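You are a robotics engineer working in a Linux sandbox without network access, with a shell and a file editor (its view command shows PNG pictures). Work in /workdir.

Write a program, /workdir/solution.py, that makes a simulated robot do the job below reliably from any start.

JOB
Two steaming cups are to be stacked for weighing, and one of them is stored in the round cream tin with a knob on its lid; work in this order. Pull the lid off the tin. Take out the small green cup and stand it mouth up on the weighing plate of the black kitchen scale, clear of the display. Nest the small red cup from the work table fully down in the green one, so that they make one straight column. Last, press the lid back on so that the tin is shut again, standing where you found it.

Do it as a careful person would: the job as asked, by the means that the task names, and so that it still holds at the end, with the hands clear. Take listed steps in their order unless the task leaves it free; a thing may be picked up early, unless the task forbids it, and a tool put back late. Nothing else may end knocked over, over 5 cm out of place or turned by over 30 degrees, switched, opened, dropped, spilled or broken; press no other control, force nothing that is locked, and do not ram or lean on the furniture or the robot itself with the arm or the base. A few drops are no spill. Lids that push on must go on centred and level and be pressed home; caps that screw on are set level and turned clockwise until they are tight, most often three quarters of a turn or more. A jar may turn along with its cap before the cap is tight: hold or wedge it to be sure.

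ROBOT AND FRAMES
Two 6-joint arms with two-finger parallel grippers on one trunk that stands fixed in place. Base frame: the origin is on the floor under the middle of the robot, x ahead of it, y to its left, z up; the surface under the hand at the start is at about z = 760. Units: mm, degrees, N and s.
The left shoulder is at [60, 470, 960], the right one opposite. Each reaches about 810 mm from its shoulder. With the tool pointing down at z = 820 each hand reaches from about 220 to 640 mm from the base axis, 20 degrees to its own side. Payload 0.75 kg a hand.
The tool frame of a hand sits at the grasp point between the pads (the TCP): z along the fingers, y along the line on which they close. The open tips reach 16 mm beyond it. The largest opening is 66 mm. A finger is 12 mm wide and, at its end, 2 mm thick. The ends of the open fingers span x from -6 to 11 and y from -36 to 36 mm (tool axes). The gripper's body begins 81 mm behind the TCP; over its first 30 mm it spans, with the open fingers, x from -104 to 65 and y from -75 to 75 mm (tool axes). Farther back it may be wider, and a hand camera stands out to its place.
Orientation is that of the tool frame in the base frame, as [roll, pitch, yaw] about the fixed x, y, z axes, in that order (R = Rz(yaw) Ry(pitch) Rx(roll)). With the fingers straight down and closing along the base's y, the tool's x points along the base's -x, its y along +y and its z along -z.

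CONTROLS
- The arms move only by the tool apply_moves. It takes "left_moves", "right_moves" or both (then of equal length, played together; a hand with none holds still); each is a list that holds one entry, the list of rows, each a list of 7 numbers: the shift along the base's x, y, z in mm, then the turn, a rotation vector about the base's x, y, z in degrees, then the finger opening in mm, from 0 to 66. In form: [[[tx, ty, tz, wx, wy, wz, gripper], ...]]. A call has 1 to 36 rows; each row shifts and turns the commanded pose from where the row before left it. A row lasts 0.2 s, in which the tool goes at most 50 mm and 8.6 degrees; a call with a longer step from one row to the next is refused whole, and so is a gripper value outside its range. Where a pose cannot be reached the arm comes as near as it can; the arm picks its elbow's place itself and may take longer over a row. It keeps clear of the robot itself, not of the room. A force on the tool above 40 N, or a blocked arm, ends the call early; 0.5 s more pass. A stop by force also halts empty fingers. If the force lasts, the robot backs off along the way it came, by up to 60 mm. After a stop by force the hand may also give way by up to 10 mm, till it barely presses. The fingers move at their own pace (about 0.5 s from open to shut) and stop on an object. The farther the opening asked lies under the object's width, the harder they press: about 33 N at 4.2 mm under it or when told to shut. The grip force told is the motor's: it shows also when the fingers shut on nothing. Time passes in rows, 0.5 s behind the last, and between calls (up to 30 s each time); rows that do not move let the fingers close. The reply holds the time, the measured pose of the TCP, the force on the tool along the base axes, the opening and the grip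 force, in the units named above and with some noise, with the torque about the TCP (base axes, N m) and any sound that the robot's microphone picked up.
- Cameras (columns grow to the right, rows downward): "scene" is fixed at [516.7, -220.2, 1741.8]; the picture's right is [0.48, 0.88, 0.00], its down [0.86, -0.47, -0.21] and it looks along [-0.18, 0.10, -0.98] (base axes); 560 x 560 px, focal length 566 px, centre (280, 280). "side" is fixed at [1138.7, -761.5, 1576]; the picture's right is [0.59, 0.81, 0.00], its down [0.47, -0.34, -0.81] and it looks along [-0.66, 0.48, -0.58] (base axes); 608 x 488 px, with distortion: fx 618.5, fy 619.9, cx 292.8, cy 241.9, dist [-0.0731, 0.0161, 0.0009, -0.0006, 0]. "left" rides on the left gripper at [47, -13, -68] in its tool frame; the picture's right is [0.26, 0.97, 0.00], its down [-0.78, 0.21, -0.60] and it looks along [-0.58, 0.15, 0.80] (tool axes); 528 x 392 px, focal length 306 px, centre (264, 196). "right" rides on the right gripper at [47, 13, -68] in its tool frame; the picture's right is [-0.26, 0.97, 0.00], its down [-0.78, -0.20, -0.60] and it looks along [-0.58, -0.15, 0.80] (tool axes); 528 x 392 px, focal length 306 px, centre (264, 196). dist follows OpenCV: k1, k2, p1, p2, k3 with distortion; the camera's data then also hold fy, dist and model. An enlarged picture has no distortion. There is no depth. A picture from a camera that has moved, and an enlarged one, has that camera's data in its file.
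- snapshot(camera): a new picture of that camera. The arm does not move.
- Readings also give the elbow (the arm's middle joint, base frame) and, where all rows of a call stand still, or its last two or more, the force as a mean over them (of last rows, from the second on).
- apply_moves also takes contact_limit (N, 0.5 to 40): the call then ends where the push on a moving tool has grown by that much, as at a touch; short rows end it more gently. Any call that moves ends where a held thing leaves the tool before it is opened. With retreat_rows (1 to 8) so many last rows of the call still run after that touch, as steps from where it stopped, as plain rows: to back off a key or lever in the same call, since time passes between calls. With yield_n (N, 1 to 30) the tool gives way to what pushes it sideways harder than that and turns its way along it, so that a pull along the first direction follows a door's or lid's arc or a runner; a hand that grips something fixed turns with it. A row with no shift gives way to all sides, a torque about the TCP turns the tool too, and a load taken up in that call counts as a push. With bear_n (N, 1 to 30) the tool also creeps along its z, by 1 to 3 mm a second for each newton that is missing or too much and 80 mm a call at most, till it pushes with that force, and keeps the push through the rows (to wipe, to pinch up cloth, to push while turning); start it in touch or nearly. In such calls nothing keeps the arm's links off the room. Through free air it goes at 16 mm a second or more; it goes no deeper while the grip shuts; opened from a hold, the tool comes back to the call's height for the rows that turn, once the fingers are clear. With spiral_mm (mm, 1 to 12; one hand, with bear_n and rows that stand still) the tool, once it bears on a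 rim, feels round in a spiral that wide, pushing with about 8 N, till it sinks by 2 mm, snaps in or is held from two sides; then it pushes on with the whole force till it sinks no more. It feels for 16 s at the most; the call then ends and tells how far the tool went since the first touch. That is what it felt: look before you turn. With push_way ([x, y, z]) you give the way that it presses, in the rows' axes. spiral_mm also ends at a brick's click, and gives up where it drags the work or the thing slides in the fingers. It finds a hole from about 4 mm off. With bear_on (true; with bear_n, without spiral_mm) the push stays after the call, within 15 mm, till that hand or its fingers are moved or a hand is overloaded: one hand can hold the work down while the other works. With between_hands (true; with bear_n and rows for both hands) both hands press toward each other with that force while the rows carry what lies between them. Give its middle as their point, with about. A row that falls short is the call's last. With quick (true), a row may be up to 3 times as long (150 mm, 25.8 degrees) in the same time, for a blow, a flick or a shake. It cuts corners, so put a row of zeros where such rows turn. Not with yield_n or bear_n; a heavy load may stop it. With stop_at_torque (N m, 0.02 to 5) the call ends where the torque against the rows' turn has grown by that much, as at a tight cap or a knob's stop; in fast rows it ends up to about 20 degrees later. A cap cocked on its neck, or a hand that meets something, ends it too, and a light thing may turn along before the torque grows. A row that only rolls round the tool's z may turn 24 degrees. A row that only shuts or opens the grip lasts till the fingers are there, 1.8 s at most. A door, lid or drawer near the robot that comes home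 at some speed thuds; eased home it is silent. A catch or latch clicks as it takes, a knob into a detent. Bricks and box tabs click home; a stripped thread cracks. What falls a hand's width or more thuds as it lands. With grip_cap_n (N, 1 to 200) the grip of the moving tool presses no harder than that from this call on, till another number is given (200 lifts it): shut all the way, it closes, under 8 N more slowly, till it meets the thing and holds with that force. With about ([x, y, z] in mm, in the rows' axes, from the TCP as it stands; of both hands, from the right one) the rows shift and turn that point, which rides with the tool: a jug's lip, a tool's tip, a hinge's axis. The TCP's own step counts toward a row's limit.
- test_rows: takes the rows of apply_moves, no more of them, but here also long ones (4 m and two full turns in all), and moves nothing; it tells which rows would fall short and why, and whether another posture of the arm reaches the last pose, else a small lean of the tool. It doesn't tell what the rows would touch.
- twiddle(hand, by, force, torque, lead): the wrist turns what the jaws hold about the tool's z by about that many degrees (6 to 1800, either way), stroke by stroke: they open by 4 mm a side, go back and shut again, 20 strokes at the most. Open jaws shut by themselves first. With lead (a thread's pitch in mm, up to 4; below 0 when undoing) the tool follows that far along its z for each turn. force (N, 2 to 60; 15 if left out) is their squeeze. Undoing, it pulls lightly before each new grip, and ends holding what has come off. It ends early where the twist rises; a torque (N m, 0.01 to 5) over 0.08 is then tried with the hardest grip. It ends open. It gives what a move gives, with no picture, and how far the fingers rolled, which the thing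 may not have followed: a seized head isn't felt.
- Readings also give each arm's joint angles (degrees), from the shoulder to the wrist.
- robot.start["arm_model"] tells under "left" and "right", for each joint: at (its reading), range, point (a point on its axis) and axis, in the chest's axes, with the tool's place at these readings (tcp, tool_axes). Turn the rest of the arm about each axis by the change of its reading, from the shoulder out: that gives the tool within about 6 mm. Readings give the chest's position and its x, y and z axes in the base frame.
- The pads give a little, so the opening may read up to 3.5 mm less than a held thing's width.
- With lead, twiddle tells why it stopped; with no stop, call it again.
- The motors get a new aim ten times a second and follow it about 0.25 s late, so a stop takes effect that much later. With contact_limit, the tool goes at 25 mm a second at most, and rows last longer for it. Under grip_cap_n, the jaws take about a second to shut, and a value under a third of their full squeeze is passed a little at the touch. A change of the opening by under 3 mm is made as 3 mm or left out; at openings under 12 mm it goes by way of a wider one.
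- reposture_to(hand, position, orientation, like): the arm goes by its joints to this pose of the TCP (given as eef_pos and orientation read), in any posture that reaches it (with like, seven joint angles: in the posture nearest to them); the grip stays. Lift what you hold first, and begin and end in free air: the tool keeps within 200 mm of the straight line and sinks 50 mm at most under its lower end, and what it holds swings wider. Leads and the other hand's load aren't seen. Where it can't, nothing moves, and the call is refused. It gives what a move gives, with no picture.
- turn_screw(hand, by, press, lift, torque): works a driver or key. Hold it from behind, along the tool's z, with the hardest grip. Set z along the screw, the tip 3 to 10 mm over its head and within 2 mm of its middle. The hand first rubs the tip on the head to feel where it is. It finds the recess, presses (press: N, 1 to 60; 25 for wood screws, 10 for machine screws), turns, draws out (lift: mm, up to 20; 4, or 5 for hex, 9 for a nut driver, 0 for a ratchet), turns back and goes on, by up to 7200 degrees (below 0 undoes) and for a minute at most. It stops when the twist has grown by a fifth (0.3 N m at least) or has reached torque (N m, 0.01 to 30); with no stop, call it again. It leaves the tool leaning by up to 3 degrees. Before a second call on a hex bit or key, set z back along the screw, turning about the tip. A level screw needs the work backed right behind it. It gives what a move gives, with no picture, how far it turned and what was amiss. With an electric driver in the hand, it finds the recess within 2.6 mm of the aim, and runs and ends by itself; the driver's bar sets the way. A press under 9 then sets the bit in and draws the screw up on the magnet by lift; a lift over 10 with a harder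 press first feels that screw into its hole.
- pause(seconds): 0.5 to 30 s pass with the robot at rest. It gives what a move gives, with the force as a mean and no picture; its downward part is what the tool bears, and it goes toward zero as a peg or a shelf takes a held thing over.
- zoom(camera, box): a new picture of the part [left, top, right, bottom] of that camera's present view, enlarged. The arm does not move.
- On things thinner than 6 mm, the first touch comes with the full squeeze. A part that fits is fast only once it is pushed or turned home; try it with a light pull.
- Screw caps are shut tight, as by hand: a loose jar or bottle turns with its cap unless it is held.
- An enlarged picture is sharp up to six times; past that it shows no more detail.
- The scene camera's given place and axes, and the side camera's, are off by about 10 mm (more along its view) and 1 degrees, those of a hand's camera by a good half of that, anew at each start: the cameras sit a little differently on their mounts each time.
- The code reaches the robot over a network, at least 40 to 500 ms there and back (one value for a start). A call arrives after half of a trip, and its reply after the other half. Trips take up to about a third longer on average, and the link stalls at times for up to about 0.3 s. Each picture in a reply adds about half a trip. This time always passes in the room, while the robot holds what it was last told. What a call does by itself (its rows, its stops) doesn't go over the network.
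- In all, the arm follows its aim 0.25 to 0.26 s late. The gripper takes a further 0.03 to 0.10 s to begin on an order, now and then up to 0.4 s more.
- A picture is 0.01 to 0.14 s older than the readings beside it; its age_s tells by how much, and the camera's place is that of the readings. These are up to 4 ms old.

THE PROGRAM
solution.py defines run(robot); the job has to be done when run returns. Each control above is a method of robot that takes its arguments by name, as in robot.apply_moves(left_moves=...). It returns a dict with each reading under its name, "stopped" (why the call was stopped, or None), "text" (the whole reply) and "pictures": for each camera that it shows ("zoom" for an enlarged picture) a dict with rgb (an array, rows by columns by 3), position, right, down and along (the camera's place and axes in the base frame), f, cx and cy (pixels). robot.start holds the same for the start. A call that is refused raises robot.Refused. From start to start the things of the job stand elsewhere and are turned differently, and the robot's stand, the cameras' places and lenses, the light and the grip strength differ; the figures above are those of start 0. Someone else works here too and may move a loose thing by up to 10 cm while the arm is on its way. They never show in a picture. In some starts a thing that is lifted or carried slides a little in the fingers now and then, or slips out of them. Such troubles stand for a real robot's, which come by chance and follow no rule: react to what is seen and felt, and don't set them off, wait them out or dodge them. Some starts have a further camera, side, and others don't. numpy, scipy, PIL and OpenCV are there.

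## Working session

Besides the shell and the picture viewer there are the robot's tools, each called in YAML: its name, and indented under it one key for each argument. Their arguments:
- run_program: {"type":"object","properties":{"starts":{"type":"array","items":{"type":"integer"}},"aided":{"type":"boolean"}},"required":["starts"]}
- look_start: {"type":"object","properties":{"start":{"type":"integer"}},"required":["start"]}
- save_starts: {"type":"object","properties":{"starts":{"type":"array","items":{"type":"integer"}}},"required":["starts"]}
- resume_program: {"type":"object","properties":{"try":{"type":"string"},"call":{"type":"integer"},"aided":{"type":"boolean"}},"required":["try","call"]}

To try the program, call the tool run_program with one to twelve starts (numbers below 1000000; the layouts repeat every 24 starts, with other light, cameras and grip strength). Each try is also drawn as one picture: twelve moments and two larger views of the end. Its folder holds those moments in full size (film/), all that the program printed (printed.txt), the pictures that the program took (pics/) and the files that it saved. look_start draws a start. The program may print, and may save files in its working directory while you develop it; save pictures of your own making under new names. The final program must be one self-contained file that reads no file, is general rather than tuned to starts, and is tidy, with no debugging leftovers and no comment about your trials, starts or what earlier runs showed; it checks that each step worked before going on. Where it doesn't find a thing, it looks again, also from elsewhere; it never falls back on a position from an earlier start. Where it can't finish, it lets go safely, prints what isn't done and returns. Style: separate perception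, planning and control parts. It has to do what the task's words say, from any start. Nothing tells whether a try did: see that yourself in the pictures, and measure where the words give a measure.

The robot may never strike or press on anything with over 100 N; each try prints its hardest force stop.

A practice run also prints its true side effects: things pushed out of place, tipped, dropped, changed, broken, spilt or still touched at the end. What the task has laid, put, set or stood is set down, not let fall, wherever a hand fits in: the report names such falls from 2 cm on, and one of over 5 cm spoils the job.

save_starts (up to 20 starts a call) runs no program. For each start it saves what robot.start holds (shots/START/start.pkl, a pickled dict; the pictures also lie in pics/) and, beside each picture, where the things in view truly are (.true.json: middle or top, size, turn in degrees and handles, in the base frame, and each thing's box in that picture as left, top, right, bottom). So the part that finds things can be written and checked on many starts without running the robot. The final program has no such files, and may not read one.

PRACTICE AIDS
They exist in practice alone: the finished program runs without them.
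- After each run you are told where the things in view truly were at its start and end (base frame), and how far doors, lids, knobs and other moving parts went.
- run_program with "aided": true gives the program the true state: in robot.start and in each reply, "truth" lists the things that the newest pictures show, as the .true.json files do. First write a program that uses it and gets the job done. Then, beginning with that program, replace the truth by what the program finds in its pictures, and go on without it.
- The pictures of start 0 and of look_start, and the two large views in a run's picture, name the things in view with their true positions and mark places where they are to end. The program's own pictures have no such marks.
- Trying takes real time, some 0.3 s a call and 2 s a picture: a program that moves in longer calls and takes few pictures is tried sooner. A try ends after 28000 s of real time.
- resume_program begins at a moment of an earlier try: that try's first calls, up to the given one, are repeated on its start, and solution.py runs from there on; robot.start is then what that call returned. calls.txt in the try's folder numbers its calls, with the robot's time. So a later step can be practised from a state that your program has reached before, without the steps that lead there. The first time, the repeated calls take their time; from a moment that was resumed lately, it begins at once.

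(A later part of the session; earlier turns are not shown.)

run_program:
  starts: [312,313,314,315,316,317,318,319,320,321,322,323]

```text
start 312: the program ran to its end; ended at 225 s after 177 calls; force stops 0; side effects: none; picture: runs/043_start312/film.png
truly, at the start (base frame, mm): sample tin middle [526.0, -360.0, 800.0], turned -90.0 degrees; kitchen scale pan top [544.0, -160.0, 778.0], turned -90.0 degrees; steaming cup middle [403.0, 39.0, 775.0], turned -106.0 degrees; lid middle [526.0, -360.0, 848.0], turned -90.0 degrees; kitchen scale tare button middle [440.0, -215.0, 779.0], slid to -0.0 (shut 0.0, open 2.0); kitchen scale middle [526.0, -160.0, 769.0], turned -90.0 degrees; raw noodle nest middle [317.0, 255.0, 769.0]; noodle press plunger middle [439.0, 328.0, 800.0], turned -127.0 degrees; noodle press barrel middle [405.0, 355.0, 799.0], turned -127.0 degrees; raw noodle nest middle [257.0, 313.0, 769.0]; bamboo tray middle [376.0, 349.0, 765.0], turned -57.0 degrees; mesh steaming mat middle [355.0, 356.0, 767.0], its own corners [[271.0, 507.0, 774.0], [219.0, 244.0, 774.0], [489.0, 262.0, 765.0], [493.0, 494.0, 773.0]], 100% lying open; die cap middle [370.0, 382.0, 797.0], turned -127.0 degrees; raw noodle nest middle [351.0, 377.0, 768.0]
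truly, at the end (base frame, mm): sample tin middle [528.0, -361.0, 800.0], turned -91.0 degrees; steaming cup middle [546.0, -154.0, 793.0], turned -93.0 degrees; kitchen scale pan top [544.0, -160.0, 778.0], turned -90.0 degrees; steaming cup middle [546.0, -154.0, 804.0], turned -152.0 degrees; cup top [546.0, -154.0, 782.0], turned -93.0 degrees; die cap middle [370.0, 382.0, 797.0], turned -127.0 degrees; raw noodle nest middle [340.0, 472.0, 770.0]; raw noodle nest middle [273.0, 414.0, 769.0]; raw noodle nest middle [351.0, 377.0, 768.0]; raw noodle nest middle [432.0, 471.0, 770.0]; noodle press barrel middle [405.0, 355.0, 799.0], turned -127.0 degrees; lid middle [528.0, -361.0, 848.0], turned -90.0 degrees; mesh steaming mat middle [355.0, 356.0, 767.0], its own corners [[271.0, 507.0, 774.0], [219.0, 244.0, 774.0], [489.0, 262.0, 765.0], [493.0, 494.0, 773.0]], 100% lying open; bamboo tray middle [376.0, 349.0, 765.0], turned -57.0 degrees; raw noodle nest middle [257.0, 313.0, 769.0]; noodle press plunger middle [439.0, 328.0, 800.0], turned -127.0 degrees
truly, parts that move: kitchen scale tare button slides from 0 (shut) to 2 (open) mm: -0 at the start, -0 to -0 on the way, -0 at the end
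Setback: the lid is not where it was seen
The job is done.

start 313: the program ran to its end; ended at 295 s after 171 calls; force stops 0; side effects: none; picture: runs/043_start313/film.png
truly, at the start (base frame, mm): sample tin middle [546.0, -360.0, 800.0], turned -90.0 degrees; kitchen scale pan top [564.0, -160.0, 778.0], turned -90.0 degrees; steaming cup middle [495.0, 14.0, 775.0], turned -45.0 degrees; kitchen scale tare button middle [460.0, -215.0, 779.0], slid to -0.0 (shut 0.0, open 2.0); lid middle [546.0, -360.0, 848.0], turned -90.0 degrees; kitchen scale middle [546.0, -160.0, 769.0], turned -90.0 degrees; raw noodle nest middle [317.0, 255.0, 769.0]; noodle press plunger middle [439.0, 328.0, 800.0], turned -127.0 degrees; noodle press barrel middle [405.0, 355.0, 799.0], turned -127.0 degrees; raw noodle nest middle [257.0, 313.0, 769.0]; bamboo tray middle [376.0, 349.0, 765.0], turned -57.0 degrees; mesh steaming mat middle [355.0, 356.0, 767.0], its own corners [[271.0, 507.0, 774.0], [219.0, 244.0, 774.0], [489.0, 262.0, 765.0], [493.0, 494.0, 773.0]], 100% lying open; die cap middle [370.0, 382.0, 797.0], turned -127.0 degrees; raw noodle nest middle [351.0, 377.0, 768.0]
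truly, at the end (base frame, mm): sample tin middle [548.0, -360.0, 800.0], turned -90.0 degrees; steaming cup middle [566.0, -159.0, 793.0], turned -87.0 degrees; kitchen scale pan top [564.0, -160.0, 778.0], turned -90.0 degrees; steaming cup middle [566.0, -159.0, 804.0], turned -89.0 degrees; cup top [566.0, -159.0, 782.0], turned -87.0 degrees; die cap middle [370.0, 382.0, 797.0], turned -127.0 degrees; raw noodle nest middle [340.0, 472.0, 770.0]; raw noodle nest middle [273.0, 414.0, 769.0]; raw noodle nest middle [351.0, 377.0, 768.0]; raw noodle nest middle [432.0, 471.0, 770.0]; noodle press barrel middle [405.0, 355.0, 799.0], turned -127.0 degrees; mesh steaming mat middle [355.0, 356.0, 767.0], its own corners [[271.0, 507.0, 774.0], [219.0, 244.0, 774.0], [489.0, 262.0, 765.0], [493.0, 494.0, 773.0]], 100% lying open; bamboo tray middle [376.0, 349.0, 765.0], turned -57.0 degrees; lid middle [548.0, -360.0, 848.0], turned -90.0 degrees; raw noodle nest middle [257.0, 313.0, 769.0]; noodle press plunger middle [439.0, 328.0, 800.0], turned -127.0 degrees
truly, parts that move: kitchen scale tare button slides from 0 (shut) to 2 (open) mm: -0 at the start, -0 to -0 on the way, -0 at the end
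The job is done.

start 314: the program ran to its end; ended at 282 s after 166 calls; force stops 0; side effects: none; picture: runs/043_start314/film.png
truly, at the start (base frame, mm): sample tin middle [450.0, -245.0, 800.0], turned -90.0 degrees; kitchen scale pan top [468.0, -45.0, 778.0], turned -90.0 degrees; steaming cup middle [513.0, 185.0, 775.0], turned 84.0 degrees; lid middle [450.0, -245.0, 848.0], turned -90.0 degrees; kitchen scale tare button middle [364.0, -100.0, 779.0], slid to -0.0 (shut 0.0, open 2.0); kitchen scale middle [450.0, -45.0, 769.0], turned -90.0 degrees
truly, at the end (base frame, mm): sample tin middle [453.0, -244.0, 800.0], turned -90.0 degrees; steaming cup middle [464.0, -49.0, 793.0], turned -65.0 degrees; kitchen scale pan top [468.0, -45.0, 778.0], turned -90.0 degrees; steaming cup middle [464.0, -50.0, 805.0], turned 142.0 degrees; cup top [464.0, -49.0, 782.0], turned -65.0 degrees; die cap middle [370.0, 582.0, 797.0], turned -127.0 degrees; noodle press barrel middle [405.0, 555.0, 799.0], turned -127.0 degrees; raw noodle nest middle [317.0, 455.0, 769.0]; raw noodle nest middle [257.0, 513.0, 769.0]; noodle press plunger middle [439.0, 528.0, 800.0], turned -127.0 degrees; mesh steaming mat middle [355.0, 556.0, 767.0], its own corners [[271.0, 707.0, 774.0], [219.0, 444.0, 774.0], [489.0, 462.0, 765.0], [493.0, 694.0, 773.0]], 100% lying open; raw noodle nest middle [351.0, 577.0, 768.0]; bamboo tray middle [376.0, 549.0, 765.0], turned -57.0 degrees; raw noodle nest middle [273.0, 614.0, 769.0]; lid middle [453.0, -244.0, 848.0], turned -90.0 degrees; raw noodle nest middle [340.0, 672.0, 770.0]
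truly, parts that move: kitchen scale tare button slides from 0 (shut) to 2 (open) mm: -0 at the start, -0 to -0 on the way, -0 at the end
The job is done.

start 315: the program ran to its end; ended at 232 s after 172 calls; force stops 0; side effects: none; picture: runs/043_start315/film.png
truly, at the start (base frame, mm): sample tin middle [338.0, -110.0, 800.0], turned -90.0 degrees; kitchen scale pan top [356.0, 90.0, 778.0], turned -90.0 degrees; steaming cup middle [314.0, 236.0, 775.0], turned 65.0 degrees; lid middle [338.0, -110.0, 848.0], turned -90.0 degrees; kitchen scale tare button middle [252.0, 35.0, 779.0], slid to -0.0 (shut 0.0, open 2.0); kitchen scale middle [338.0, 90.0, 769.0], turned -90.0 degrees
truly, at the end (base frame, mm): sample tin middle [339.0, -109.0, 800.0], turned -90.0 degrees; steaming cup middle [359.0, 85.0, 793.0], turned -7.0 degrees; kitchen scale pan top [356.0, 90.0, 778.0], turned -90.0 degrees; steaming cup middle [359.0, 85.0, 805.0], turned 59.0 degrees; cup top [359.0, 85.0, 782.0], turned -7.0 degrees; raw noodle nest middle [317.0, 505.0, 769.0]; noodle press barrel middle [405.0, 605.0, 799.0], turned -127.0 degrees; raw noodle nest middle [257.0, 563.0, 769.0]; die cap middle [370.0, 632.0, 797.0], turned -127.0 degrees; noodle press plunger middle [439.0, 578.0, 800.0], turned -127.0 degrees; mesh steaming mat middle [355.0, 606.0, 767.0], its own corners [[271.0, 757.0, 774.0], [219.0, 494.0, 774.0], [489.0, 512.0, 765.0], [493.0, 744.0, 773.0]], 100% lying open; bamboo tray middle [376.0, 599.0, 765.0], turned -57.0 degrees; raw noodle nest middle [351.0, 627.0, 768.0]; raw noodle nest middle [273.0, 664.0, 769.0]; raw noodle nest middle [340.0, 722.0, 770.0]; raw noodle nest middle [432.0, 721.0, 770.0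]
truly, parts that move: kitchen scale tare button slides from 0 (shut) to 2 (open) mm: -0 at the start, -0 to -0 on the way, -0 at the end; dial turns from 0 (shut) to 355 (open) degrees: 0 at the start, 0 to 0 on the way, 0 at the end
The job is done.

start 316: the program ran to its end; ended at 230 s after 170 calls; force stops 0; side effects: none; picture: runs/043_start316/film.png
truly, at the start (base frame, mm): sample tin middle [411.0, -160.0, 800.0], turned -90.0 degrees; kitchen scale pan top [429.0, 40.0, 778.0], turned -90.0 degrees; steaming cup middle [470.0, 184.0, 775.0], turned -154.0 degrees; lid middle [411.0, -160.0, 848.0], turned -90.0 degrees; kitchen scale middle [411.0, 40.0, 769.0], turned -90.0 degrees; kitchen scale tare button middle [325.0, -15.0, 779.0], slid to -0.0 (shut 0.0, open 2.0); raw noodle nest middle [367.0, 455.0, 769.0]
truly, at the end (base frame, mm): sample tin middle [411.0, -158.0, 800.0], turned -90.0 degrees; steaming cup middle [432.0, 35.0, 793.0], turned -21.0 degrees; kitchen scale pan top [429.0, 40.0, 778.0], turned -90.0 degrees; steaming cup middle [432.0, 35.0, 805.0], turned -126.0 degrees; cup top [432.0, 35.0, 782.0], turned -21.0 degrees; raw noodle nest middle [367.0, 455.0, 769.0]; noodle press barrel middle [455.0, 555.0, 799.0], turned -127.0 degrees; mesh steaming mat middle [405.0, 556.0, 767.0], its own corners [[321.0, 707.0, 774.0], [269.0, 444.0, 774.0], [540.0, 462.0, 765.0], [544.0, 694.0, 773.0]], 100% lying open; bamboo tray middle [426.0, 549.0, 765.0], turned -57.0 degrees; noodle press plunger middle [490.0, 528.0, 800.0], turned -127.0 degrees; lid middle [412.0, -158.0, 847.0], turned -91.0 degrees
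truly, parts that move: kitchen scale tare button slides from 0 (shut) to 2 (open) mm: -0 at the start, -0 to -0 on the way, -0 at the end; dial turns from 0 (shut) to 355 (open) degrees: 0 at the start, 0 to 0 on the way, 0 at the end
The job is done.

start 317: the program ran to its end; ended at 263 s after 181 calls; force stops 0; side effects: none; picture: runs/043_start317/film.png
truly, at the start (base frame, mm): sample tin middle [450.0, -126.0, 800.0], turned -90.0 degrees; kitchen scale pan top [468.0, 74.0, 778.0], turned -90.0 degrees; steaming cup middle [432.0, 214.0, 775.0], turned 150.0 degrees; lid middle [450.0, -126.0, 848.0], turned -90.0 degrees; kitchen scale tare button middle [364.0, 19.0, 779.0], slid to -0.0 (shut 0.0, open 2.0); kitchen scale middle [450.0, 74.0, 769.0], turned -90.0 degrees
truly, at the end (base frame, mm): sample tin middle [451.0, -125.0, 800.0], turned -91.0 degrees; steaming cup middle [468.0, 69.0, 793.0], turned 7.0 degrees; kitchen scale pan top [468.0, 74.0, 778.0], turned -90.0 degrees; steaming cup middle [468.0, 69.0, 804.0], turned -166.0 degrees; cup top [468.0, 69.0, 782.0], turned 7.0 degrees; die cap middle [370.0, 582.0, 797.0], turned -127.0 degrees; noodle press barrel middle [405.0, 555.0, 799.0], turned -127.0 degrees; raw noodle nest middle [317.0, 455.0, 769.0]; raw noodle nest middle [257.0, 513.0, 769.0]; noodle press plunger middle [440.0, 528.0, 800.0], turned -127.0 degrees; raw noodle nest middle [351.0, 577.0, 768.0]; mesh steaming mat middle [355.0, 556.0, 767.0], its own corners [[271.0, 707.0, 774.0], [219.0, 444.0, 774.0], [490.0, 462.0, 765.0], [494.0, 694.0, 773.0]], 100% lying open; bamboo tray middle [376.0, 549.0, 765.0], turned -57.0 degrees; raw noodle nest middle [273.0, 614.0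, 769.0]; raw noodle nest middle [433.0, 671.0, 770.0]
truly, parts that move: kitchen scale tare button slides from 0 (shut) to 2 (open) mm: -0 at the start, -0 to -0 on the way, -0 at the end; dial turns from 0 (shut) to 355 (open) degrees: 0 at the start, 0 to 0 on the way, 0 at the end
The job is done.

start 318: the program ran to its end; ended at 267 s after 168 calls; force stops 0; side effects: none; picture: runs/043_start318/film.png
truly, at the start (base frame, mm): sample tin middle [378.0, -110.0, 800.0], turned -90.0 degrees; kitchen scale pan top [396.0, 90.0, 778.0], turned -90.0 degrees; steaming cup middle [257.0, 229.0, 775.0], turned -152.0 degrees; lid middle [378.0, -110.0, 848.0], turned -90.0 degrees; kitchen scale tare button middle [292.0, 35.0, 779.0], slid to -0.0 (shut 0.0, open 2.0); kitchen scale middle [378.0, 90.0, 769.0], turned -90.0 degrees
truly, at the end (base frame, mm): sample tin middle [380.0, -108.0, 800.0], turned -90.0 degrees; steaming cup middle [395.0, 87.0, 793.0], turned -30.0 degrees; kitchen scale pan top [396.0, 90.0, 778.0], turned -90.0 degrees; steaming cup middle [395.0, 87.0, 804.0], turned -159.0 degrees; cup top [395.0, 87.0, 782.0], turned -30.0 degrees; raw noodle nest middle [317.0, 505.0, 769.0]; noodle press barrel middle [405.0, 605.0, 799.0], turned -127.0 degrees; noodle press plunger middle [439.0, 578.0, 800.0], turned -127.0 degrees; mesh steaming mat middle [355.0, 606.0, 767.0], its own corners [[271.0, 757.0, 774.0], [219.0, 494.0, 774.0], [489.0, 512.0, 765.0], [493.0, 744.0, 773.0]], 100% lying open; bamboo tray middle [376.0, 599.0, 765.0], turned -57.0 degrees
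truly, parts that move: kitchen scale tare button slides from 0 (shut) to 2 (open) mm: -0 at the start, -0 to -0 on the way, -0 at the end; dial turns from 0 (shut) to 355 (open) degrees: 0 at the start, 0 to 0 on the way, 0 at the end
The job is done.

start 319: the program ran to its end; ended at 291 s after 177 calls; force stops 0; side effects: none; picture: runs/043_start319/film.png
truly, at the start (base frame, mm): sample tin middle [420.0, -160.0, 800.0], turned -90.0 degrees; kitchen scale pan top [438.0, 40.0, 778.0], turned -90.0 degrees; steaming cup middle [261.0, 182.0, 775.0], turned 37.0 degrees; kitchen scale tare button middle [334.0, -15.0, 779.0], slid to -0.0 (shut 0.0, open 2.0); kitchen scale middle [420.0, 40.0, 769.0], turned -90.0 degrees; lid middle [420.0, -160.0, 848.0], turned -90.0 degrees; raw noodle nest middle [317.0, 455.0, 769.0]
truly, at the end (base frame, mm): sample tin middle [424.0, -164.0, 800.0], turned -90.0 degrees; steaming cup middle [447.0, 40.0, 793.0], turned -58.0 degrees; kitchen scale pan top [438.0, 40.0, 778.0], turned -90.0 degrees; steaming cup middle [447.0, 40.0, 804.0], turned 87.0 degrees; cup top [447.0, 40.0, 782.0], turned -58.0 degrees; die cap middle [370.0, 582.0, 797.0], turned -127.0 degrees; noodle press barrel middle [405.0, 555.0, 799.0], turned -127.0 degrees; raw noodle nest middle [317.0, 455.0, 769.0]; raw noodle nest middle [257.0, 513.0, 769.0]; noodle press plunger middle [439.0, 528.0, 800.0], turned -127.0 degrees; raw noodle nest middle [351.0, 577.0, 768.0]; mesh steaming mat middle [355.0, 556.0, 767.0], its own corners [[271.0, 707.0, 774.0], [219.0, 444.0, 774.0], [489.0, 462.0, 765.0], [493.0, 694.0, 773.0]], 100% lying open; bamboo tray middle [376.0, 549.0, 765.0], turned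 -57.0 degrees; raw noodle nest middle [273.0, 614.0, 769.0]; raw noodle nest middle [340.0, 672.0, 770.0]; raw noodle nest middle [432.0, 671.0, 770.0]
truly, parts that move: kitchen scale tare button slides from 0 (shut) to 2 (open) mm: -0 at the start, -0 to -0 on the way, -0 at the end; dial turns from 0 (shut) to 355 (open) degrees: 0 at the start, 0 to 0 on the way, 0 at the end
The job is done.

start 320: the program ran to its end; ended at 257 s after 189 calls; force stops 0; side effects: none; picture: runs/043_start320/film.png
truly, at the start (base frame, mm): sample tin middle [450.0, -277.0, 800.0], turned -90.0 degrees; kitchen scale pan top [468.0, -77.0, 778.0], turned -90.0 degrees; steaming cup middle [502.0, 91.0, 775.0], turned 150.0 degrees; lid middle [450.0, -277.0, 848.0], turned -90.0 degrees; kitchen scale middle [450.0, -77.0, 769.0], turned -90.0 degrees; kitchen scale tare button middle [364.0, -132.0, 779.0], slid to -0.0 (shut 0.0, open 2.0)
truly, at the end (base frame, mm): sample tin middle [451.0, -277.0, 800.0], turned -89.0 degrees; steaming cup middle [461.0, -64.0, 793.0], turned -64.0 degrees; kitchen scale pan top [468.0, -77.0, 778.0], turned -90.0 degrees; steaming cup middle [461.0, -64.0, 805.0], turned 98.0 degrees; cup top [461.0, -64.0, 782.0], turned -64.0 degrees; die cap middle [370.0, 582.0, 797.0], turned -127.0 degrees; noodle press barrel middle [405.0, 555.0, 799.0], turned -127.0 degrees; raw noodle nest middle [317.0, 455.0, 769.0]; raw noodle nest middle [257.0, 513.0, 769.0]; noodle press plunger middle [439.0, 528.0, 800.0], turned -127.0 degrees; raw noodle nest middle [351.0, 577.0, 768.0]; mesh steaming mat middle [355.0, 556.0, 767.0], its own corners [[271.0, 707.0, 774.0], [219.0, 444.0, 774.0],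 [489.0, 462.0, 765.0], [493.0, 694.0, 773.0]], 100% lying open; bamboo tray middle [376.0, 549.0, 765.0], turned -57.0 degrees; lid middle [451.0, -277.0, 848.0], turned -91.0 degrees; raw noodle nest middle [273.0, 614.0, 769.0]; raw noodle nest middle [340.0, 672.0, 770.0]
truly, parts that move: kitchen scale tare button slides from 0 (shut) to 2 (open) mm: -0 at the start, -0 to -0 on the way, -0 at the end
Setback: the red cup is not where it was seen
The job is done.

start 321: the program ran to its end; ended at 333 s after 247 calls; force stops 0; side effects: none; picture: runs/043_start321/film.png
truly, at the start (base frame, mm): sample tin middle [328.0, -160.0, 800.0], turned -90.0 degrees; kitchen scale pan top [346.0, 40.0, 778.0], turned -90.0 degrees; steaming cup middle [315.0, 175.0, 775.0], turned 99.0 degrees; lid middle [328.0, -160.0, 848.0], turned -90.0 degrees; kitchen scale middle [328.0, 40.0, 769.0], turned -90.0 degrees; kitchen scale tare button middle [242.0, -15.0, 779.0], slid to -0.0 (shut 0.0, open 2.0); dial middle [718.0, -270.0, 808.0], turned to 0.0 degrees (shut 0.0, open 355.0)
truly, at the end (base frame, mm): sample tin middle [328.0, -159.0, 800.0], turned -90.0 degrees; steaming cup middle [351.0, 43.0, 793.0], turned -86.0 degrees; kitchen scale pan top [346.0, 40.0, 778.0], turned -90.0 degrees; steaming cup middle [351.0, 43.0, 804.0], turned 97.0 degrees; cup top [351.0, 43.0, 782.0], turned -86.0 degrees; raw noodle nest middle [307.0, 513.0, 769.0]; raw noodle nest middle [367.0, 455.0, 769.0]; noodle press barrel middle [455.0, 555.0, 799.0], turned -127.0 degrees; mesh steaming mat middle [405.0, 556.0, 767.0], its own corners [[321.0, 707.0, 774.0], [269.0, 444.0, 774.0], [540.0, 462.0, 765.0], [544.0, 694.0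, 773.0]], 100% lying open; bamboo tray middle [426.0, 549.0, 765.0], turned -57.0 degrees; noodle press plunger middle [490.0, 528.0, 800.0], turned -127.0 degrees; lid middle [328.0, -159.0, 848.0], turned -91.0 degrees
truly, parts that move: kitchen scale tare button slides from 0 (shut) to 2 (open) mm: -0 at the start, -0 to -0 on the way, -0 at the end; dial turns from 0 (shut) to 355 (open) degrees: 0 at the start, 0 to 0 on the way, 0 at the end
Setback: the lid is not where it was seen
Setback: the lid is not where it was seen
Setback: the lid is not where it was seen
Setback: the lid is not where it was seen
Setback: the lid is not where it was seen
The job is done.

start 322: the program ran to its end; ended at 1083 s after 514 calls; force stops 0; side effects: none; picture: runs/043_start322/film.png
truly, at the start (base frame, mm): sample tin middle [450.0, -294.0, 800.0], turned -90.0 degrees; kitchen scale pan top [468.0, -94.0, 778.0], turned -90.0 degrees; steaming cup middle [318.0, 148.0, 775.0], turned 56.0 degrees; kitchen scale middle [450.0, -94.0, 769.0], turned -90.0 degrees; kitchen scale tare button middle [364.0, -149.0, 779.0], slid to -0.0 (shut 0.0, open 2.0); lid middle [450.0, -294.0, 848.0], turned -90.0 degrees
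truly, at the end (base frame, mm): sample tin middle [450.0, -295.0, 800.0], turned -90.0 degrees; steaming cup middle [476.0, -94.0, 793.0], turned -69.0 degrees; kitchen scale pan top [468.0, -94.0, 778.0], turned -90.0 degrees; steaming cup middle [318.0, 148.0, 775.0], turned 56.0 degrees; cup top [476.0, -94.0, 782.0], turned -69.0 degrees; raw noodle nest middle [317.0, 505.0, 769.0]; noodle press barrel middle [405.0, 605.0, 799.0], turned -127.0 degrees; raw noodle nest middle [257.0, 563.0, 769.0]; die cap middle [370.0, 632.0, 797.0], turned -127.0 degrees; noodle press plunger middle [439.0, 578.0, 800.0], turned -127.0 degrees; lid middle [454.0, -465.0, 782.0], turned -114.0 degrees; mesh steaming mat middle [355.0, 606.0, 767.0], its own corners [[271.0, 757.0, 774.0], [219.0, 494.0, 774.0], [489.0, 512.0, 765.0], [493.0, 744.0, 773.0]], 100% lying open; bamboo tray middle [376.0, 599.0, 765.0], turned -57.0 degrees; raw noodle nest middle [351.0, 627.0, 768.0]; raw noodle nest middle [273.0, 664.0, 769.0]; raw noodle nest middle [340.0, 722.0, 770.0]
truly, parts that move: kitchen scale tare button slides from 0 (shut) to 2 (open) mm: -0 at the start, -0 to -0 on the way, -0 at the end; dial turns from 0 (shut) to 355 (open) degrees: 0 at the start, 0 to 0 on the way, 0 at the end
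Setback: the red cup is not where it was seen
Setback: the red cup has fallen over
Setback: the red cup has fallen over
Setback: the red cup has fallen over
Setback: the red cup has fallen over
Setback: the red cup has fallen over
Setback: the red cup has fallen over
Setback: the red cup has fallen over
Setback: the red cup has fallen over
Setback: the red cup has fallen over
Setback: the red cup has fallen over
Setback: the red cup has fallen over
Setback: the red cup has fallen over
Setback: the red cup has fallen over
Setback: the red cup has fallen over
Setback: the red cup has fallen over
Setback: the red cup is not where it was seen
Setback: the red cup has fallen over
Setback: the red cup has fallen over
Setback: the red cup has fallen over
Setback: the red cup has fallen over
Setback: the red cup has fallen over
Setback: the red cup has fallen over
Setback: the red cup has fallen over
Setback: the red cup has fallen over
Setback: the red cup has fallen over
Setback: the red cup has fallen over
Setback: the red cup has fallen over
Setback: the red cup has fallen over
Setback: the red cup has fallen over
Setback: the red cup has fallen over
Setback: the red cup has fallen over
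Setback: the red cup has fallen over
Setback: the red cup has fallen over
Setback: the red cup has fallen over
Setback: the red cup has fallen over
Not done: nest the red cup in the green one; press the lid back on the tin

start 323: the program ran to its end; ended at 239 s after 182 calls; force stops 0; side effects: none; picture: runs/043_start323/film.png
truly, at the start (base frame, mm): sample tin middle [411.0, -160.0, 800.0], turned -90.0 degrees; kitchen scale pan top [429.0, 40.0, 778.0], turned -90.0 degrees; steaming cup middle [354.0, 194.0, 775.0], turned 66.0 degrees; lid middle [411.0, -160.0, 848.0], turned -90.0 degrees; kitchen scale tare button middle [325.0, -15.0, 779.0], slid to -0.0 (shut 0.0, open 2.0); kitchen scale middle [411.0, 40.0, 769.0], turned -90.0 degrees
truly, at the end (base frame, mm): sample tin middle [413.0, -159.0, 800.0], turned -90.0 degrees; steaming cup middle [431.0, 34.0, 793.0], turned -49.0 degrees; kitchen scale pan top [429.0, 40.0, 778.0], turned -90.0 degrees; steaming cup middle [431.0, 34.0, 804.0], turned 95.0 degrees; cup top [431.0, 34.0, 782.0], turned -49.0 degrees; raw noodle nest middle [307.0, 513.0, 769.0]; raw noodle nest middle [367.0, 455.0, 769.0]; die cap middle [420.0, 582.0, 797.0], turned -127.0 degrees; noodle press barrel middle [455.0, 555.0, 799.0], turned -127.0 degrees; raw noodle nest middle [323.0, 614.0, 769.0]; raw noodle nest middle [401.0, 577.0, 768.0]; mesh steaming mat middle [405.0, 556.0, 767.0], its own corners [[321.0, 707.0, 774.0], [269.0, 444.0, 774.0], [540.0, 462.0, 765.0], [544.0, 694.0, 773.0]], 100% lying open; bamboo tray middle [426.0, 549.0, 765.0], turned -57.0 degrees; noodle press plunger middle [490.0, 528.0, 800.0], turned -127.0 degrees; raw noodle nest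 middle [390.0, 672.0, 770.0]; raw noodle nest middle [483.0, 671.0, 770.0]
truly, parts that move: kitchen scale tare button slides from 0 (shut) to 2 (open) mm: -0 at the start, -0 to -0 on the way, -0 at the end; dial turns from 0 (shut) to 355 (open) degrees: 0 at the start, 0 to 0 on the way, 0 at the end
Setback: the red cup is not where it was seen
The job is done.
```

```bash
cd /workdir && cat dev/mk.sh && sh dev/mk.sh && tail -3 solution.py | cut -c1-100; ls runs/043_start322/pics | head -5; ls runs/043_start322/pics | wc -l; cat dev/marg.py
```

```text
# usage: mk.sh [WHAT ROW_LO ROW_HI TILT RAISE LATE SEED]
cd /workdir
if [ -z "$1" ]; then cat src/*.py dev/dbg.py > solution.py; else
(cat src/*.py dev/dbg.py dev/x3.py; echo "WHAT,ROWS,TILT,RAISE,LATE,SEED='$1',($2,$3),${4:-0},${5:-0},${6:-0}==1,${7:-0}") > solution.py; fi
python -c "import solution"
        for e in _LOG: e['pic']=dict(e['pic'])
        _pk.dump(_LOG,open('log.pkl','wb')); _pk.dump(_MV,open('mv.pkl','wb')); open('dbg.txt','w').
    print(' | '.join(l[:90].replace('Setback: ','') for l in dict.fromkeys(buf.getvalue().split('\n'
000_left.json
000_left.png
000_right.json
000_right.png
000_scene.json
290
import glob,re,sys,collections,numpy as np
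M=collections.defaultdict(list)
for f in sorted(sum((glob.glob(f'/workdir/runs/{r}_*/dbg.txt') for r in sys.argv[1:]),[])):
    tag='';by={};s=f.split('/')[-2]
    for l in open(f):
        m=re.match(r' #\d+ t=\d+ (\w+)',l)
        if m: tag=m.group(1)
        m=re.match(r'\s+fit #(\d+) (\w+) .* (\d\.\d\d) (\d\.\d\d)',l)
        if m:
            k=(m.group(1),m.group(2)); by[k]=max(by.get(k,(0,)),(float(m.group(4)),tag))
        m=re.match(r"\s+scale #(\d+) .*?(None|\d\.\d\d)'?\)?$",l)
        if m: M['scale'].append((0 if m.group(2)=='None' else float(m.group(2)),s[9:]))
    for (n,name),(a,tag) in by.items(): M[name+' '+tag].append((a,s[9:]+'#'+n))
for k,v in sorted(M.items()): v.sort(); print(k,len(v),'med',v[len(v)//2][0],v[:4])
```

run_program:
  starts: [322,321,312,320,323]
  aided: true

```text
start 322: the program ran to its end; ended at 240 s after 171 calls; force stops 0; side effects: none; picture: runs/044_start322/film.png
truly, at the start (base frame, mm): sample tin middle [450.0, -294.0, 800.0], turned -90.0 degrees; kitchen scale pan top [468.0, -94.0, 778.0], turned -90.0 degrees; steaming cup middle [318.0, 148.0, 775.0], turned 56.0 degrees; kitchen scale middle [450.0, -94.0, 769.0], turned -90.0 degrees; kitchen scale tare button middle [364.0, -149.0, 779.0], slid to -0.0 (shut 0.0, open 2.0); lid middle [450.0, -294.0, 848.0], turned -90.0 degrees
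truly, at the end (base frame, mm): sample tin middle [459.0, -290.0, 800.0], turned -89.0 degrees; steaming cup middle [478.0, -95.0, 793.0], turned -93.0 degrees; kitchen scale pan top [468.0, -94.0, 778.0], turned -90.0 degrees; steaming cup middle [478.0, -95.0, 805.0], turned -18.0 degrees; cup top [478.0, -95.0, 782.0], turned -93.0 degrees; raw noodle nest middle [317.0, 505.0, 769.0]; noodle press barrel middle [405.0, 605.0, 799.0], turned -127.0 degrees; raw noodle nest middle [257.0, 563.0, 769.0]; die cap middle [370.0, 632.0, 797.0], turned -127.0 degrees; noodle press plunger middle [439.0, 578.0, 800.0], turned -127.0 degrees; lid middle [459.0, -290.0, 848.0], turned -92.0 degrees; mesh steaming mat middle [355.0, 606.0, 767.0], its own corners [[271.0, 757.0, 774.0], [219.0, 494.0, 774.0], [489.0, 512.0, 765.0], [493.0, 744.0, 773.0]], 100% lying open; bamboo tray middle [376.0, 599.0, 765.0], turned -57.0 degrees; raw noodle nest middle [351.0, 627.0, 768.0]; raw noodle nest middle [273.0, 664.0, 769.0]; raw noodle nest middle [340.0, 722.0, 770.0]
truly, parts that move: kitchen scale tare button slides from 0 (shut) to 2 (open) mm: -0 at the start, -0 to -0 on the way, -0 at the end; dial turns from 0 (shut) to 355 (open) degrees: 0 at the start, 0 to 0 on the way, 0 at the end
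The job is done.

start 321: the program ran to its end; ended at 1016 s after 827 calls; force stops 0; side effects: none; picture: runs/044_start321/film.png
truly, at the start (base frame, mm): sample tin middle [328.0, -160.0, 800.0], turned -90.0 degrees; kitchen scale pan top [346.0, 40.0, 778.0], turned -90.0 degrees; steaming cup middle [315.0, 175.0, 775.0], turned 99.0 degrees; lid middle [328.0, -160.0, 848.0], turned -90.0 degrees; kitchen scale middle [328.0, 40.0, 769.0], turned -90.0 degrees; kitchen scale tare button middle [242.0, -15.0, 779.0], slid to -0.0 (shut 0.0, open 2.0); dial middle [718.0, -270.0, 808.0], turned to 0.0 degrees (shut 0.0, open 355.0)
truly, at the end (base frame, mm): sample tin middle [328.0, -160.0, 800.0], turned -90.0 degrees; steaming cup middle [350.0, 40.0, 793.0], turned -104.0 degrees; kitchen scale pan top [346.0, 40.0, 778.0], turned -90.0 degrees; steaming cup middle [350.0, 40.0, 805.0], turned 97.0 degrees; cup top [350.0, 40.0, 782.0], turned -104.0 degrees; raw noodle nest middle [307.0, 513.0, 769.0]; lid middle [391.0, -369.0, 782.0], turned -123.0 degrees; raw noodle nest middle [367.0, 455.0, 769.0]; noodle press barrel middle [455.0, 555.0, 799.0], turned -127.0 degrees; mesh steaming mat middle [405.0, 556.0, 767.0], its own corners [[321.0, 707.0, 774.0], [269.0, 444.0, 774.0], [540.0, 462.0, 765.0], [544.0, 694.0, 773.0]], 100% lying open; bamboo tray middle [426.0, 549.0, 765.0], turned -57.0 degrees; noodle press plunger middle [490.0, 528.0, 800.0], turned -127.0 degrees
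truly, parts that move: kitchen scale tare button slides from 0 (shut) to 2 (open) mm: -0 at the start, -0 to -0 on the way, -0 at the end; dial turns from 0 (shut) to 355 (open) degrees: 0 at the start, 0 to 0 on the way, 0 at the end
the lid is not where it was seen | Not done: press the lid back on the tin

start 312: the program ran to its end; ended at 212 s after 165 calls; force stops 0; side effects: none; picture: runs/044_start312/film.png
truly, at the start (base frame, mm): sample tin middle [526.0, -360.0, 800.0], turned -90.0 degrees; kitchen scale pan top [544.0, -160.0, 778.0], turned -90.0 degrees; steaming cup middle [403.0, 39.0, 775.0], turned -106.0 degrees; lid middle [526.0, -360.0, 848.0], turned -90.0 degrees; kitchen scale tare button middle [440.0, -215.0, 779.0], slid to -0.0 (shut 0.0, open 2.0); kitchen scale middle [526.0, -160.0, 769.0], turned -90.0 degrees; raw noodle nest middle [317.0, 255.0, 769.0]; noodle press plunger middle [439.0, 328.0, 800.0], turned -127.0 degrees; noodle press barrel middle [405.0, 355.0, 799.0], turned -127.0 degrees; raw noodle nest middle [257.0, 313.0, 769.0]; bamboo tray middle [376.0, 349.0, 765.0], turned -57.0 degrees; mesh steaming mat middle [355.0, 356.0, 767.0], its own corners [[271.0, 507.0, 774.0], [219.0, 244.0, 774.0], [489.0, 262.0, 765.0], [493.0, 494.0, 773.0]], 100% lying open; die cap middle [370.0, 382.0, 797.0], turned -127.0 degrees; raw noodle nest middle [351.0, 377.0, 768.0]
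truly, at the end (base frame, mm): sample tin middle [530.0, -360.0, 800.0], turned -91.0 degrees; steaming cup middle [549.0, -154.0, 793.0], turned -96.0 degrees; kitchen scale pan top [544.0, -160.0, 778.0], turned -90.0 degrees; steaming cup middle [549.0, -154.0, 803.0], turned -150.0 degrees; cup top [549.0, -154.0, 782.0], turned -96.0 degrees; die cap middle [370.0, 382.0, 797.0], turned -127.0 degrees; raw noodle nest middle [340.0, 472.0, 770.0]; raw noodle nest middle [273.0, 414.0, 769.0]; raw noodle nest middle [351.0, 377.0, 768.0]; raw noodle nest middle [432.0, 471.0, 770.0]; noodle press barrel middle [405.0, 355.0, 799.0], turned -127.0 degrees; mesh steaming mat middle [355.0, 356.0, 767.0], its own corners [[271.0, 507.0, 774.0], [219.0, 244.0, 774.0], [489.0, 262.0, 765.0], [493.0, 494.0, 773.0]], 100% lying open; lid middle [530.0, -360.0, 848.0], turned -89.0 degrees; bamboo tray middle [376.0, 349.0, 765.0], turned -57.0 degrees; raw noodle nest middle [257.0, 313.0, 769.0]; noodle press plunger middle [439.0, 328.0, 800.0], turned -127.0 degrees
truly, parts that move: kitchen scale tare button slides from 0 (shut) to 2 (open) mm: -0 at the start, -0 to -0 on the way, -0 at the end
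The job is done.

start 320: the program ran to its end; ended at 234 s after 173 calls; force stops 0; side effects: none; picture: runs/044_start320/film.png
truly, at the start (base frame, mm): sample tin middle [450.0, -277.0, 800.0], turned -90.0 degrees; kitchen scale pan top [468.0, -77.0, 778.0], turned -90.0 degrees; steaming cup middle [502.0, 91.0, 775.0], turned 150.0 degrees; lid middle [450.0, -277.0, 848.0], turned -90.0 degrees; kitchen scale middle [450.0, -77.0, 769.0], turned -90.0 degrees; kitchen scale tare button middle [364.0, -132.0, 779.0], slid to -0.0 (shut 0.0, open 2.0)
truly, at the end (base frame, mm): sample tin middle [450.0, -273.0, 800.0], turned -89.0 degrees; steaming cup middle [464.0, -72.0, 793.0], turned -54.0 degrees; kitchen scale pan top [468.0, -77.0, 778.0], turned -90.0 degrees; steaming cup middle [464.0, -72.0, 805.0], turned -168.0 degrees; cup top [464.0, -72.0, 782.0], turned -54.0 degrees; die cap middle [370.0, 582.0, 797.0], turned -127.0 degrees; noodle press barrel middle [405.0, 555.0, 799.0], turned -127.0 degrees; raw noodle nest middle [317.0, 455.0, 769.0]; raw noodle nest middle [257.0, 513.0, 769.0]; noodle press plunger middle [439.0, 528.0, 800.0], turned -127.0 degrees; mesh steaming mat middle [355.0, 556.0, 767.0], its own corners [[271.0, 707.0, 774.0], [219.0, 444.0, 774.0], [489.0, 462.0, 765.0], [493.0, 694.0, 773.0]], 100% lying open; raw noodle nest middle [351.0, 577.0, 768.0]; bamboo tray middle [376.0, 549.0, 765.0], turned -57.0 degrees; lid middle [450.0, -273.0, 847.0], turned -92.0 degrees; raw noodle nest middle [273.0, 614.0, 769.0]; raw noodle nest middle [340.0, 672.0, 770.0]
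truly, parts that move: kitchen scale tare button slides from 0 (shut) to 2 (open) mm: -0 at the start, -0 to -0 on the way, -0 at the end
The job is done.

start 323: the program ran to its end; ended at 242 s after 187 calls; force stops 0; side effects: none; picture: runs/044_start323/film.png
truly, at the start (base frame, mm): sample tin middle [411.0, -160.0, 800.0], turned -90.0 degrees; kitchen scale pan top [429.0, 40.0, 778.0], turned -90.0 degrees; steaming cup middle [354.0, 194.0, 775.0], turned 66.0 degrees; lid middle [411.0, -160.0, 848.0], turned -90.0 degrees; kitchen scale tare button middle [325.0, -15.0, 779.0], slid to -0.0 (shut 0.0, open 2.0); kitchen scale middle [411.0, 40.0, 769.0], turned -90.0 degrees
truly, at the end (base frame, mm): sample tin middle [412.0, -159.0, 800.0], turned -90.0 degrees; steaming cup middle [427.0, 37.0, 793.0], turned -124.0 degrees; kitchen scale pan top [429.0, 40.0, 778.0], turned -90.0 degrees; steaming cup middle [427.0, 37.0, 804.0], turned 102.0 degrees; cup top [427.0, 37.0, 782.0], turned -124.0 degrees; raw noodle nest middle [307.0, 513.0, 769.0]; raw noodle nest middle [367.0, 455.0, 769.0]; die cap middle [420.0, 582.0, 797.0], turned -127.0 degrees; noodle press barrel middle [455.0, 555.0, 799.0], turned -127.0 degrees; raw noodle nest middle [323.0, 614.0, 769.0]; raw noodle nest middle [401.0, 577.0, 768.0]; mesh steaming mat middle [405.0, 556.0, 767.0], its own corners [[321.0, 707.0, 774.0], [269.0, 444.0, 774.0], [540.0, 462.0, 765.0], [544.0, 694.0, 773.0]], 100% lying open; bamboo tray middle [426.0, 549.0, 765.0], turned -57.0 degrees; noodle press plunger middle [490.0, 528.0, 800.0], turned -127.0 degrees; raw noodle nest middle [390.0, 672.0, 770.0]; lid middle [412.0, -159.0, 848.0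], turned -92.0 degrees
truly, parts that move: kitchen scale tare button slides from 0 (shut) to 2 (open) mm: -0 at the start, -0 to -0 on the way, -0 at the end; dial turns from 0 (shut) to 355 (open) degrees: 0 at the start, 0 to 0 on the way, 0 at the end
the red cup is not where it was seen | The job is done.
```

```bash
cd /workdir && grep -n "shut_tin" runs/044_start321/dbg.txt | head -4; awk '/ shut_tin/{c++} c>=1 && c<=2' runs/044_start321/dbg.txt | cut -c1-170 | head -70; grep -n -B8 -A3 "Setback" runs/044_start323/dbg.txt | cut -c1-170; ls runs/043_start322/pics | grep png | sed -n 20,45p | tr '\n' ' '; cat runs/043_start322/pics/000_left.json | head -c 600
```

```text
123:#159 t=215 shut_tin
143:#181 t=246 shut_tin
163:#201 t=270 shut_tin
182:#221 t=293 shut_tin
#159 t=215 shut_tin
 #159 t=215 locate lid
     fit #163 lid [ 394.  -365.   800.1] d [2.4 1.1 0.3] ax [-1.1  0. ] /1 1.00 0.82 
     fit #163 lid [ 394.  -365.   800.1] d [2.4 1.1 0.3] ax [-1.1  0. ] /1 1.00 0.82 
     fit #163 lid [ 394.  -365.   800.1] d [1.5 0.  1.1] ax [-1.1  0. ] /1 1.00 0.82 
   at [ 391.2 -364.9  799.2] /0.0 right skew [0.8 0.6 0. ]  tin[328,-160,800] cup[350,40,793] cup[350,40,805]/1 lid[391,-369,782]
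 #163 t=223 locate tin
     fit #165 tin [ 325.5 -155.6  841.7] d [-1.2  0.6  0.1] ax [-0.6 -0.3] /1 0.89 0.92 
   at [ 325.  -155.9  841.5] /0.4 right skew [0.9 0.8 0. ]  tin[328,-160,800] cup[350,40,793] cup[350,40,805]/1 lid[391,-369,782] ale[328,40,769]
 #165 t=226 locate_tin right
     fit #167 tin [ 325.8 -156.5  841.7] d [ 0.8 -0.5  0.2] ax [-0.3 -0.8] /1 0.62 0.92 
 #167 t=228 locate lid
     fit #170 lid [ 390.  -366.4  799.2] d [-1.3 -1.5  0. ] ax [0.6 0.3] /1 0.81 0.90 
   at [ 391.7 -365.5  799.9] /0.0 right skew [0.9 0.5 0. ]  tin[328,-160,800] cup[350,40,793] cup[350,40,805]/1 lid[391,-369,782]
 #170 t=232 take_lid right
     fit #173 lid [ 392.4 -367.7  799.3] d [ 0.7 -2.2 -0.6] ax [-0.1 -0.3] /0 0.43 0.90 
     fit #176 lid [ 392.2 -367.7  799.2] d [-0.1  0.2 -0.1] ax [ 0.2 -0. ] /0 0.23 0.82 
     fit #176 lid [ 392.2 -367.7  799.2] d [-0.1  0.2 -0.1] ax [ 0.2 -0. ] /0 0.23 0.82 
Setback: the lid is not where it was seen
 #176 t=238 recover
#181 t=246 shut_tin
 #181 t=246 locate lid
     fit #183 lid [ 391.2 -366.1  799.7] d [-0.5 -0.6 -0.2] ax [0.1 0.1] /0 0.81 0.92 
   at [ 391.6 -365.8  799.8] /0.0 right skew [0.8 0.5 0. ]  tin[328,-160,800] cup[350,40,793] cup[350,40,805]/1 lid[391,-369,782]
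 #183 t=247 locate tin
     fit #185 tin [ 325.7 -155.5  841.9] d [0.1 1.4 0.3] ax [-0.5 -0.4] /1 1.00 0.93 
   at [ 325.2 -155.8  841.7] /0.4 right skew [0.8 0.7 0. ]  tin[328,-160,800] cup[350,40,793] cup[350,40,805]/1 lid[391,-369,782] ale[328,40,769]
 #185 t=250 locate_tin right
     fit #187 tin [ 326.1 -156.1  841.7] d [ 0.9 -0.3  0. ] ax [-0.5 -0.9] /1 0.62 0.95 
 #187 t=252 locate lid
     fit #190 lid [ 390.2 -366.5  799.3] d [-1.4 -0.8 -0.5] ax [0.6 0.3] /1 0.79 0.91 
   at [ 391.8 -365.7  799.9] /0.0 right skew [0.9 0.4 0. ]  tin[328,-160,800] cup[350,40,793] cup[350,40,805]/1 lid[391,-369,782]
 #190 t=255 take_lid right
     fit #193 lid [ 392.6 -367.6  799.4] d [ 0.9 -1.9 -0.5] ax [-0.2 -0.2] /0 0.42 0.88 
     fit #196 lid [ 391.9 -367.9  799.3] d [-0.6 -0.1 -0. ] ax [ 0.3 -0. ] /0 0.25 0.73 
     fit #196 lid [ 391.9 -367.9  799.4] d [0. 0. 0.] ax [ 0.3 -0. ] /0 0.25 0.83 
     fit #196 lid [ 391.9 -367.9  799.3] d [-0.6 -0.1 -0.1] ax [ 0.3 -0. ] /0 0.25 0.73 
     fit #196 lid [ 391.9 -367.9  799.4] d [-0.  0.  0.] ax [ 0.3 -0. ] /0 0.25 0.80 
Setback: the lid is not where it was seen
 #196 t=262 recover
70-#89 t=122 nest_red
71- #89 t=122 locate red
72-     fit #92 red [354.8 191.1 791.5] d [17.3 13.6  2.5] ax [0.8 0.4] /1 1.00 0.94 
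73-   at [356.3 191.8 792. ] /0.2 left skew [-0.1  0.2  0. ]  tin[411,-160,800] cup[428,37,793] cup[354,194,775] ale[411,40,769] lid[453,-381,782]
74- #92 t=126 take_cup red left
75- #92 t=126 locate red
76-     fit #94 red [357.  192.4 791.1] d [ 0.7  0.5 -1. ] ax [ 0.2 -0.7] /1 1.00 0.97 
77-   at [357.2 191.5 791.3] /0.3 left skew [-0.3 -0.1  0. ]  tin[411,-160,800] cup[428,37,793] cup[354,194,775] ale[411,40,769] lid[453,-381,782]
78:Setback: the red cup is not where it was seen
79- #99 t=134 recover
80-#104 t=141 nest_red
81- #104 t=141 locate red
062_right.png 065_right.png 070_right.png 072_right.png 074_right.png 076_right.png 079_right.png 086_right.png 091_right.png 107_right.png 110_scene.png 111_scene.png 114_left.png 117_left.png 119_left.png 124_right.png 129_right.png 131_right.png 142_left.png 147_right.png 152_left.png 158_right.png 160_scene.png 162_right.png 167_left.png 171_right.png {"position": [306.3, 5.3, 1057.1], "right": [-0.2549, 0.9668, 0.0159], "down": [0.7812, 0.1963, 0.5925], "along": [0.5698, 0.1635, -0.8053], "f": 306.4, "cx": 264.0, "cy": 196.0, "age_s": 0.036}
```

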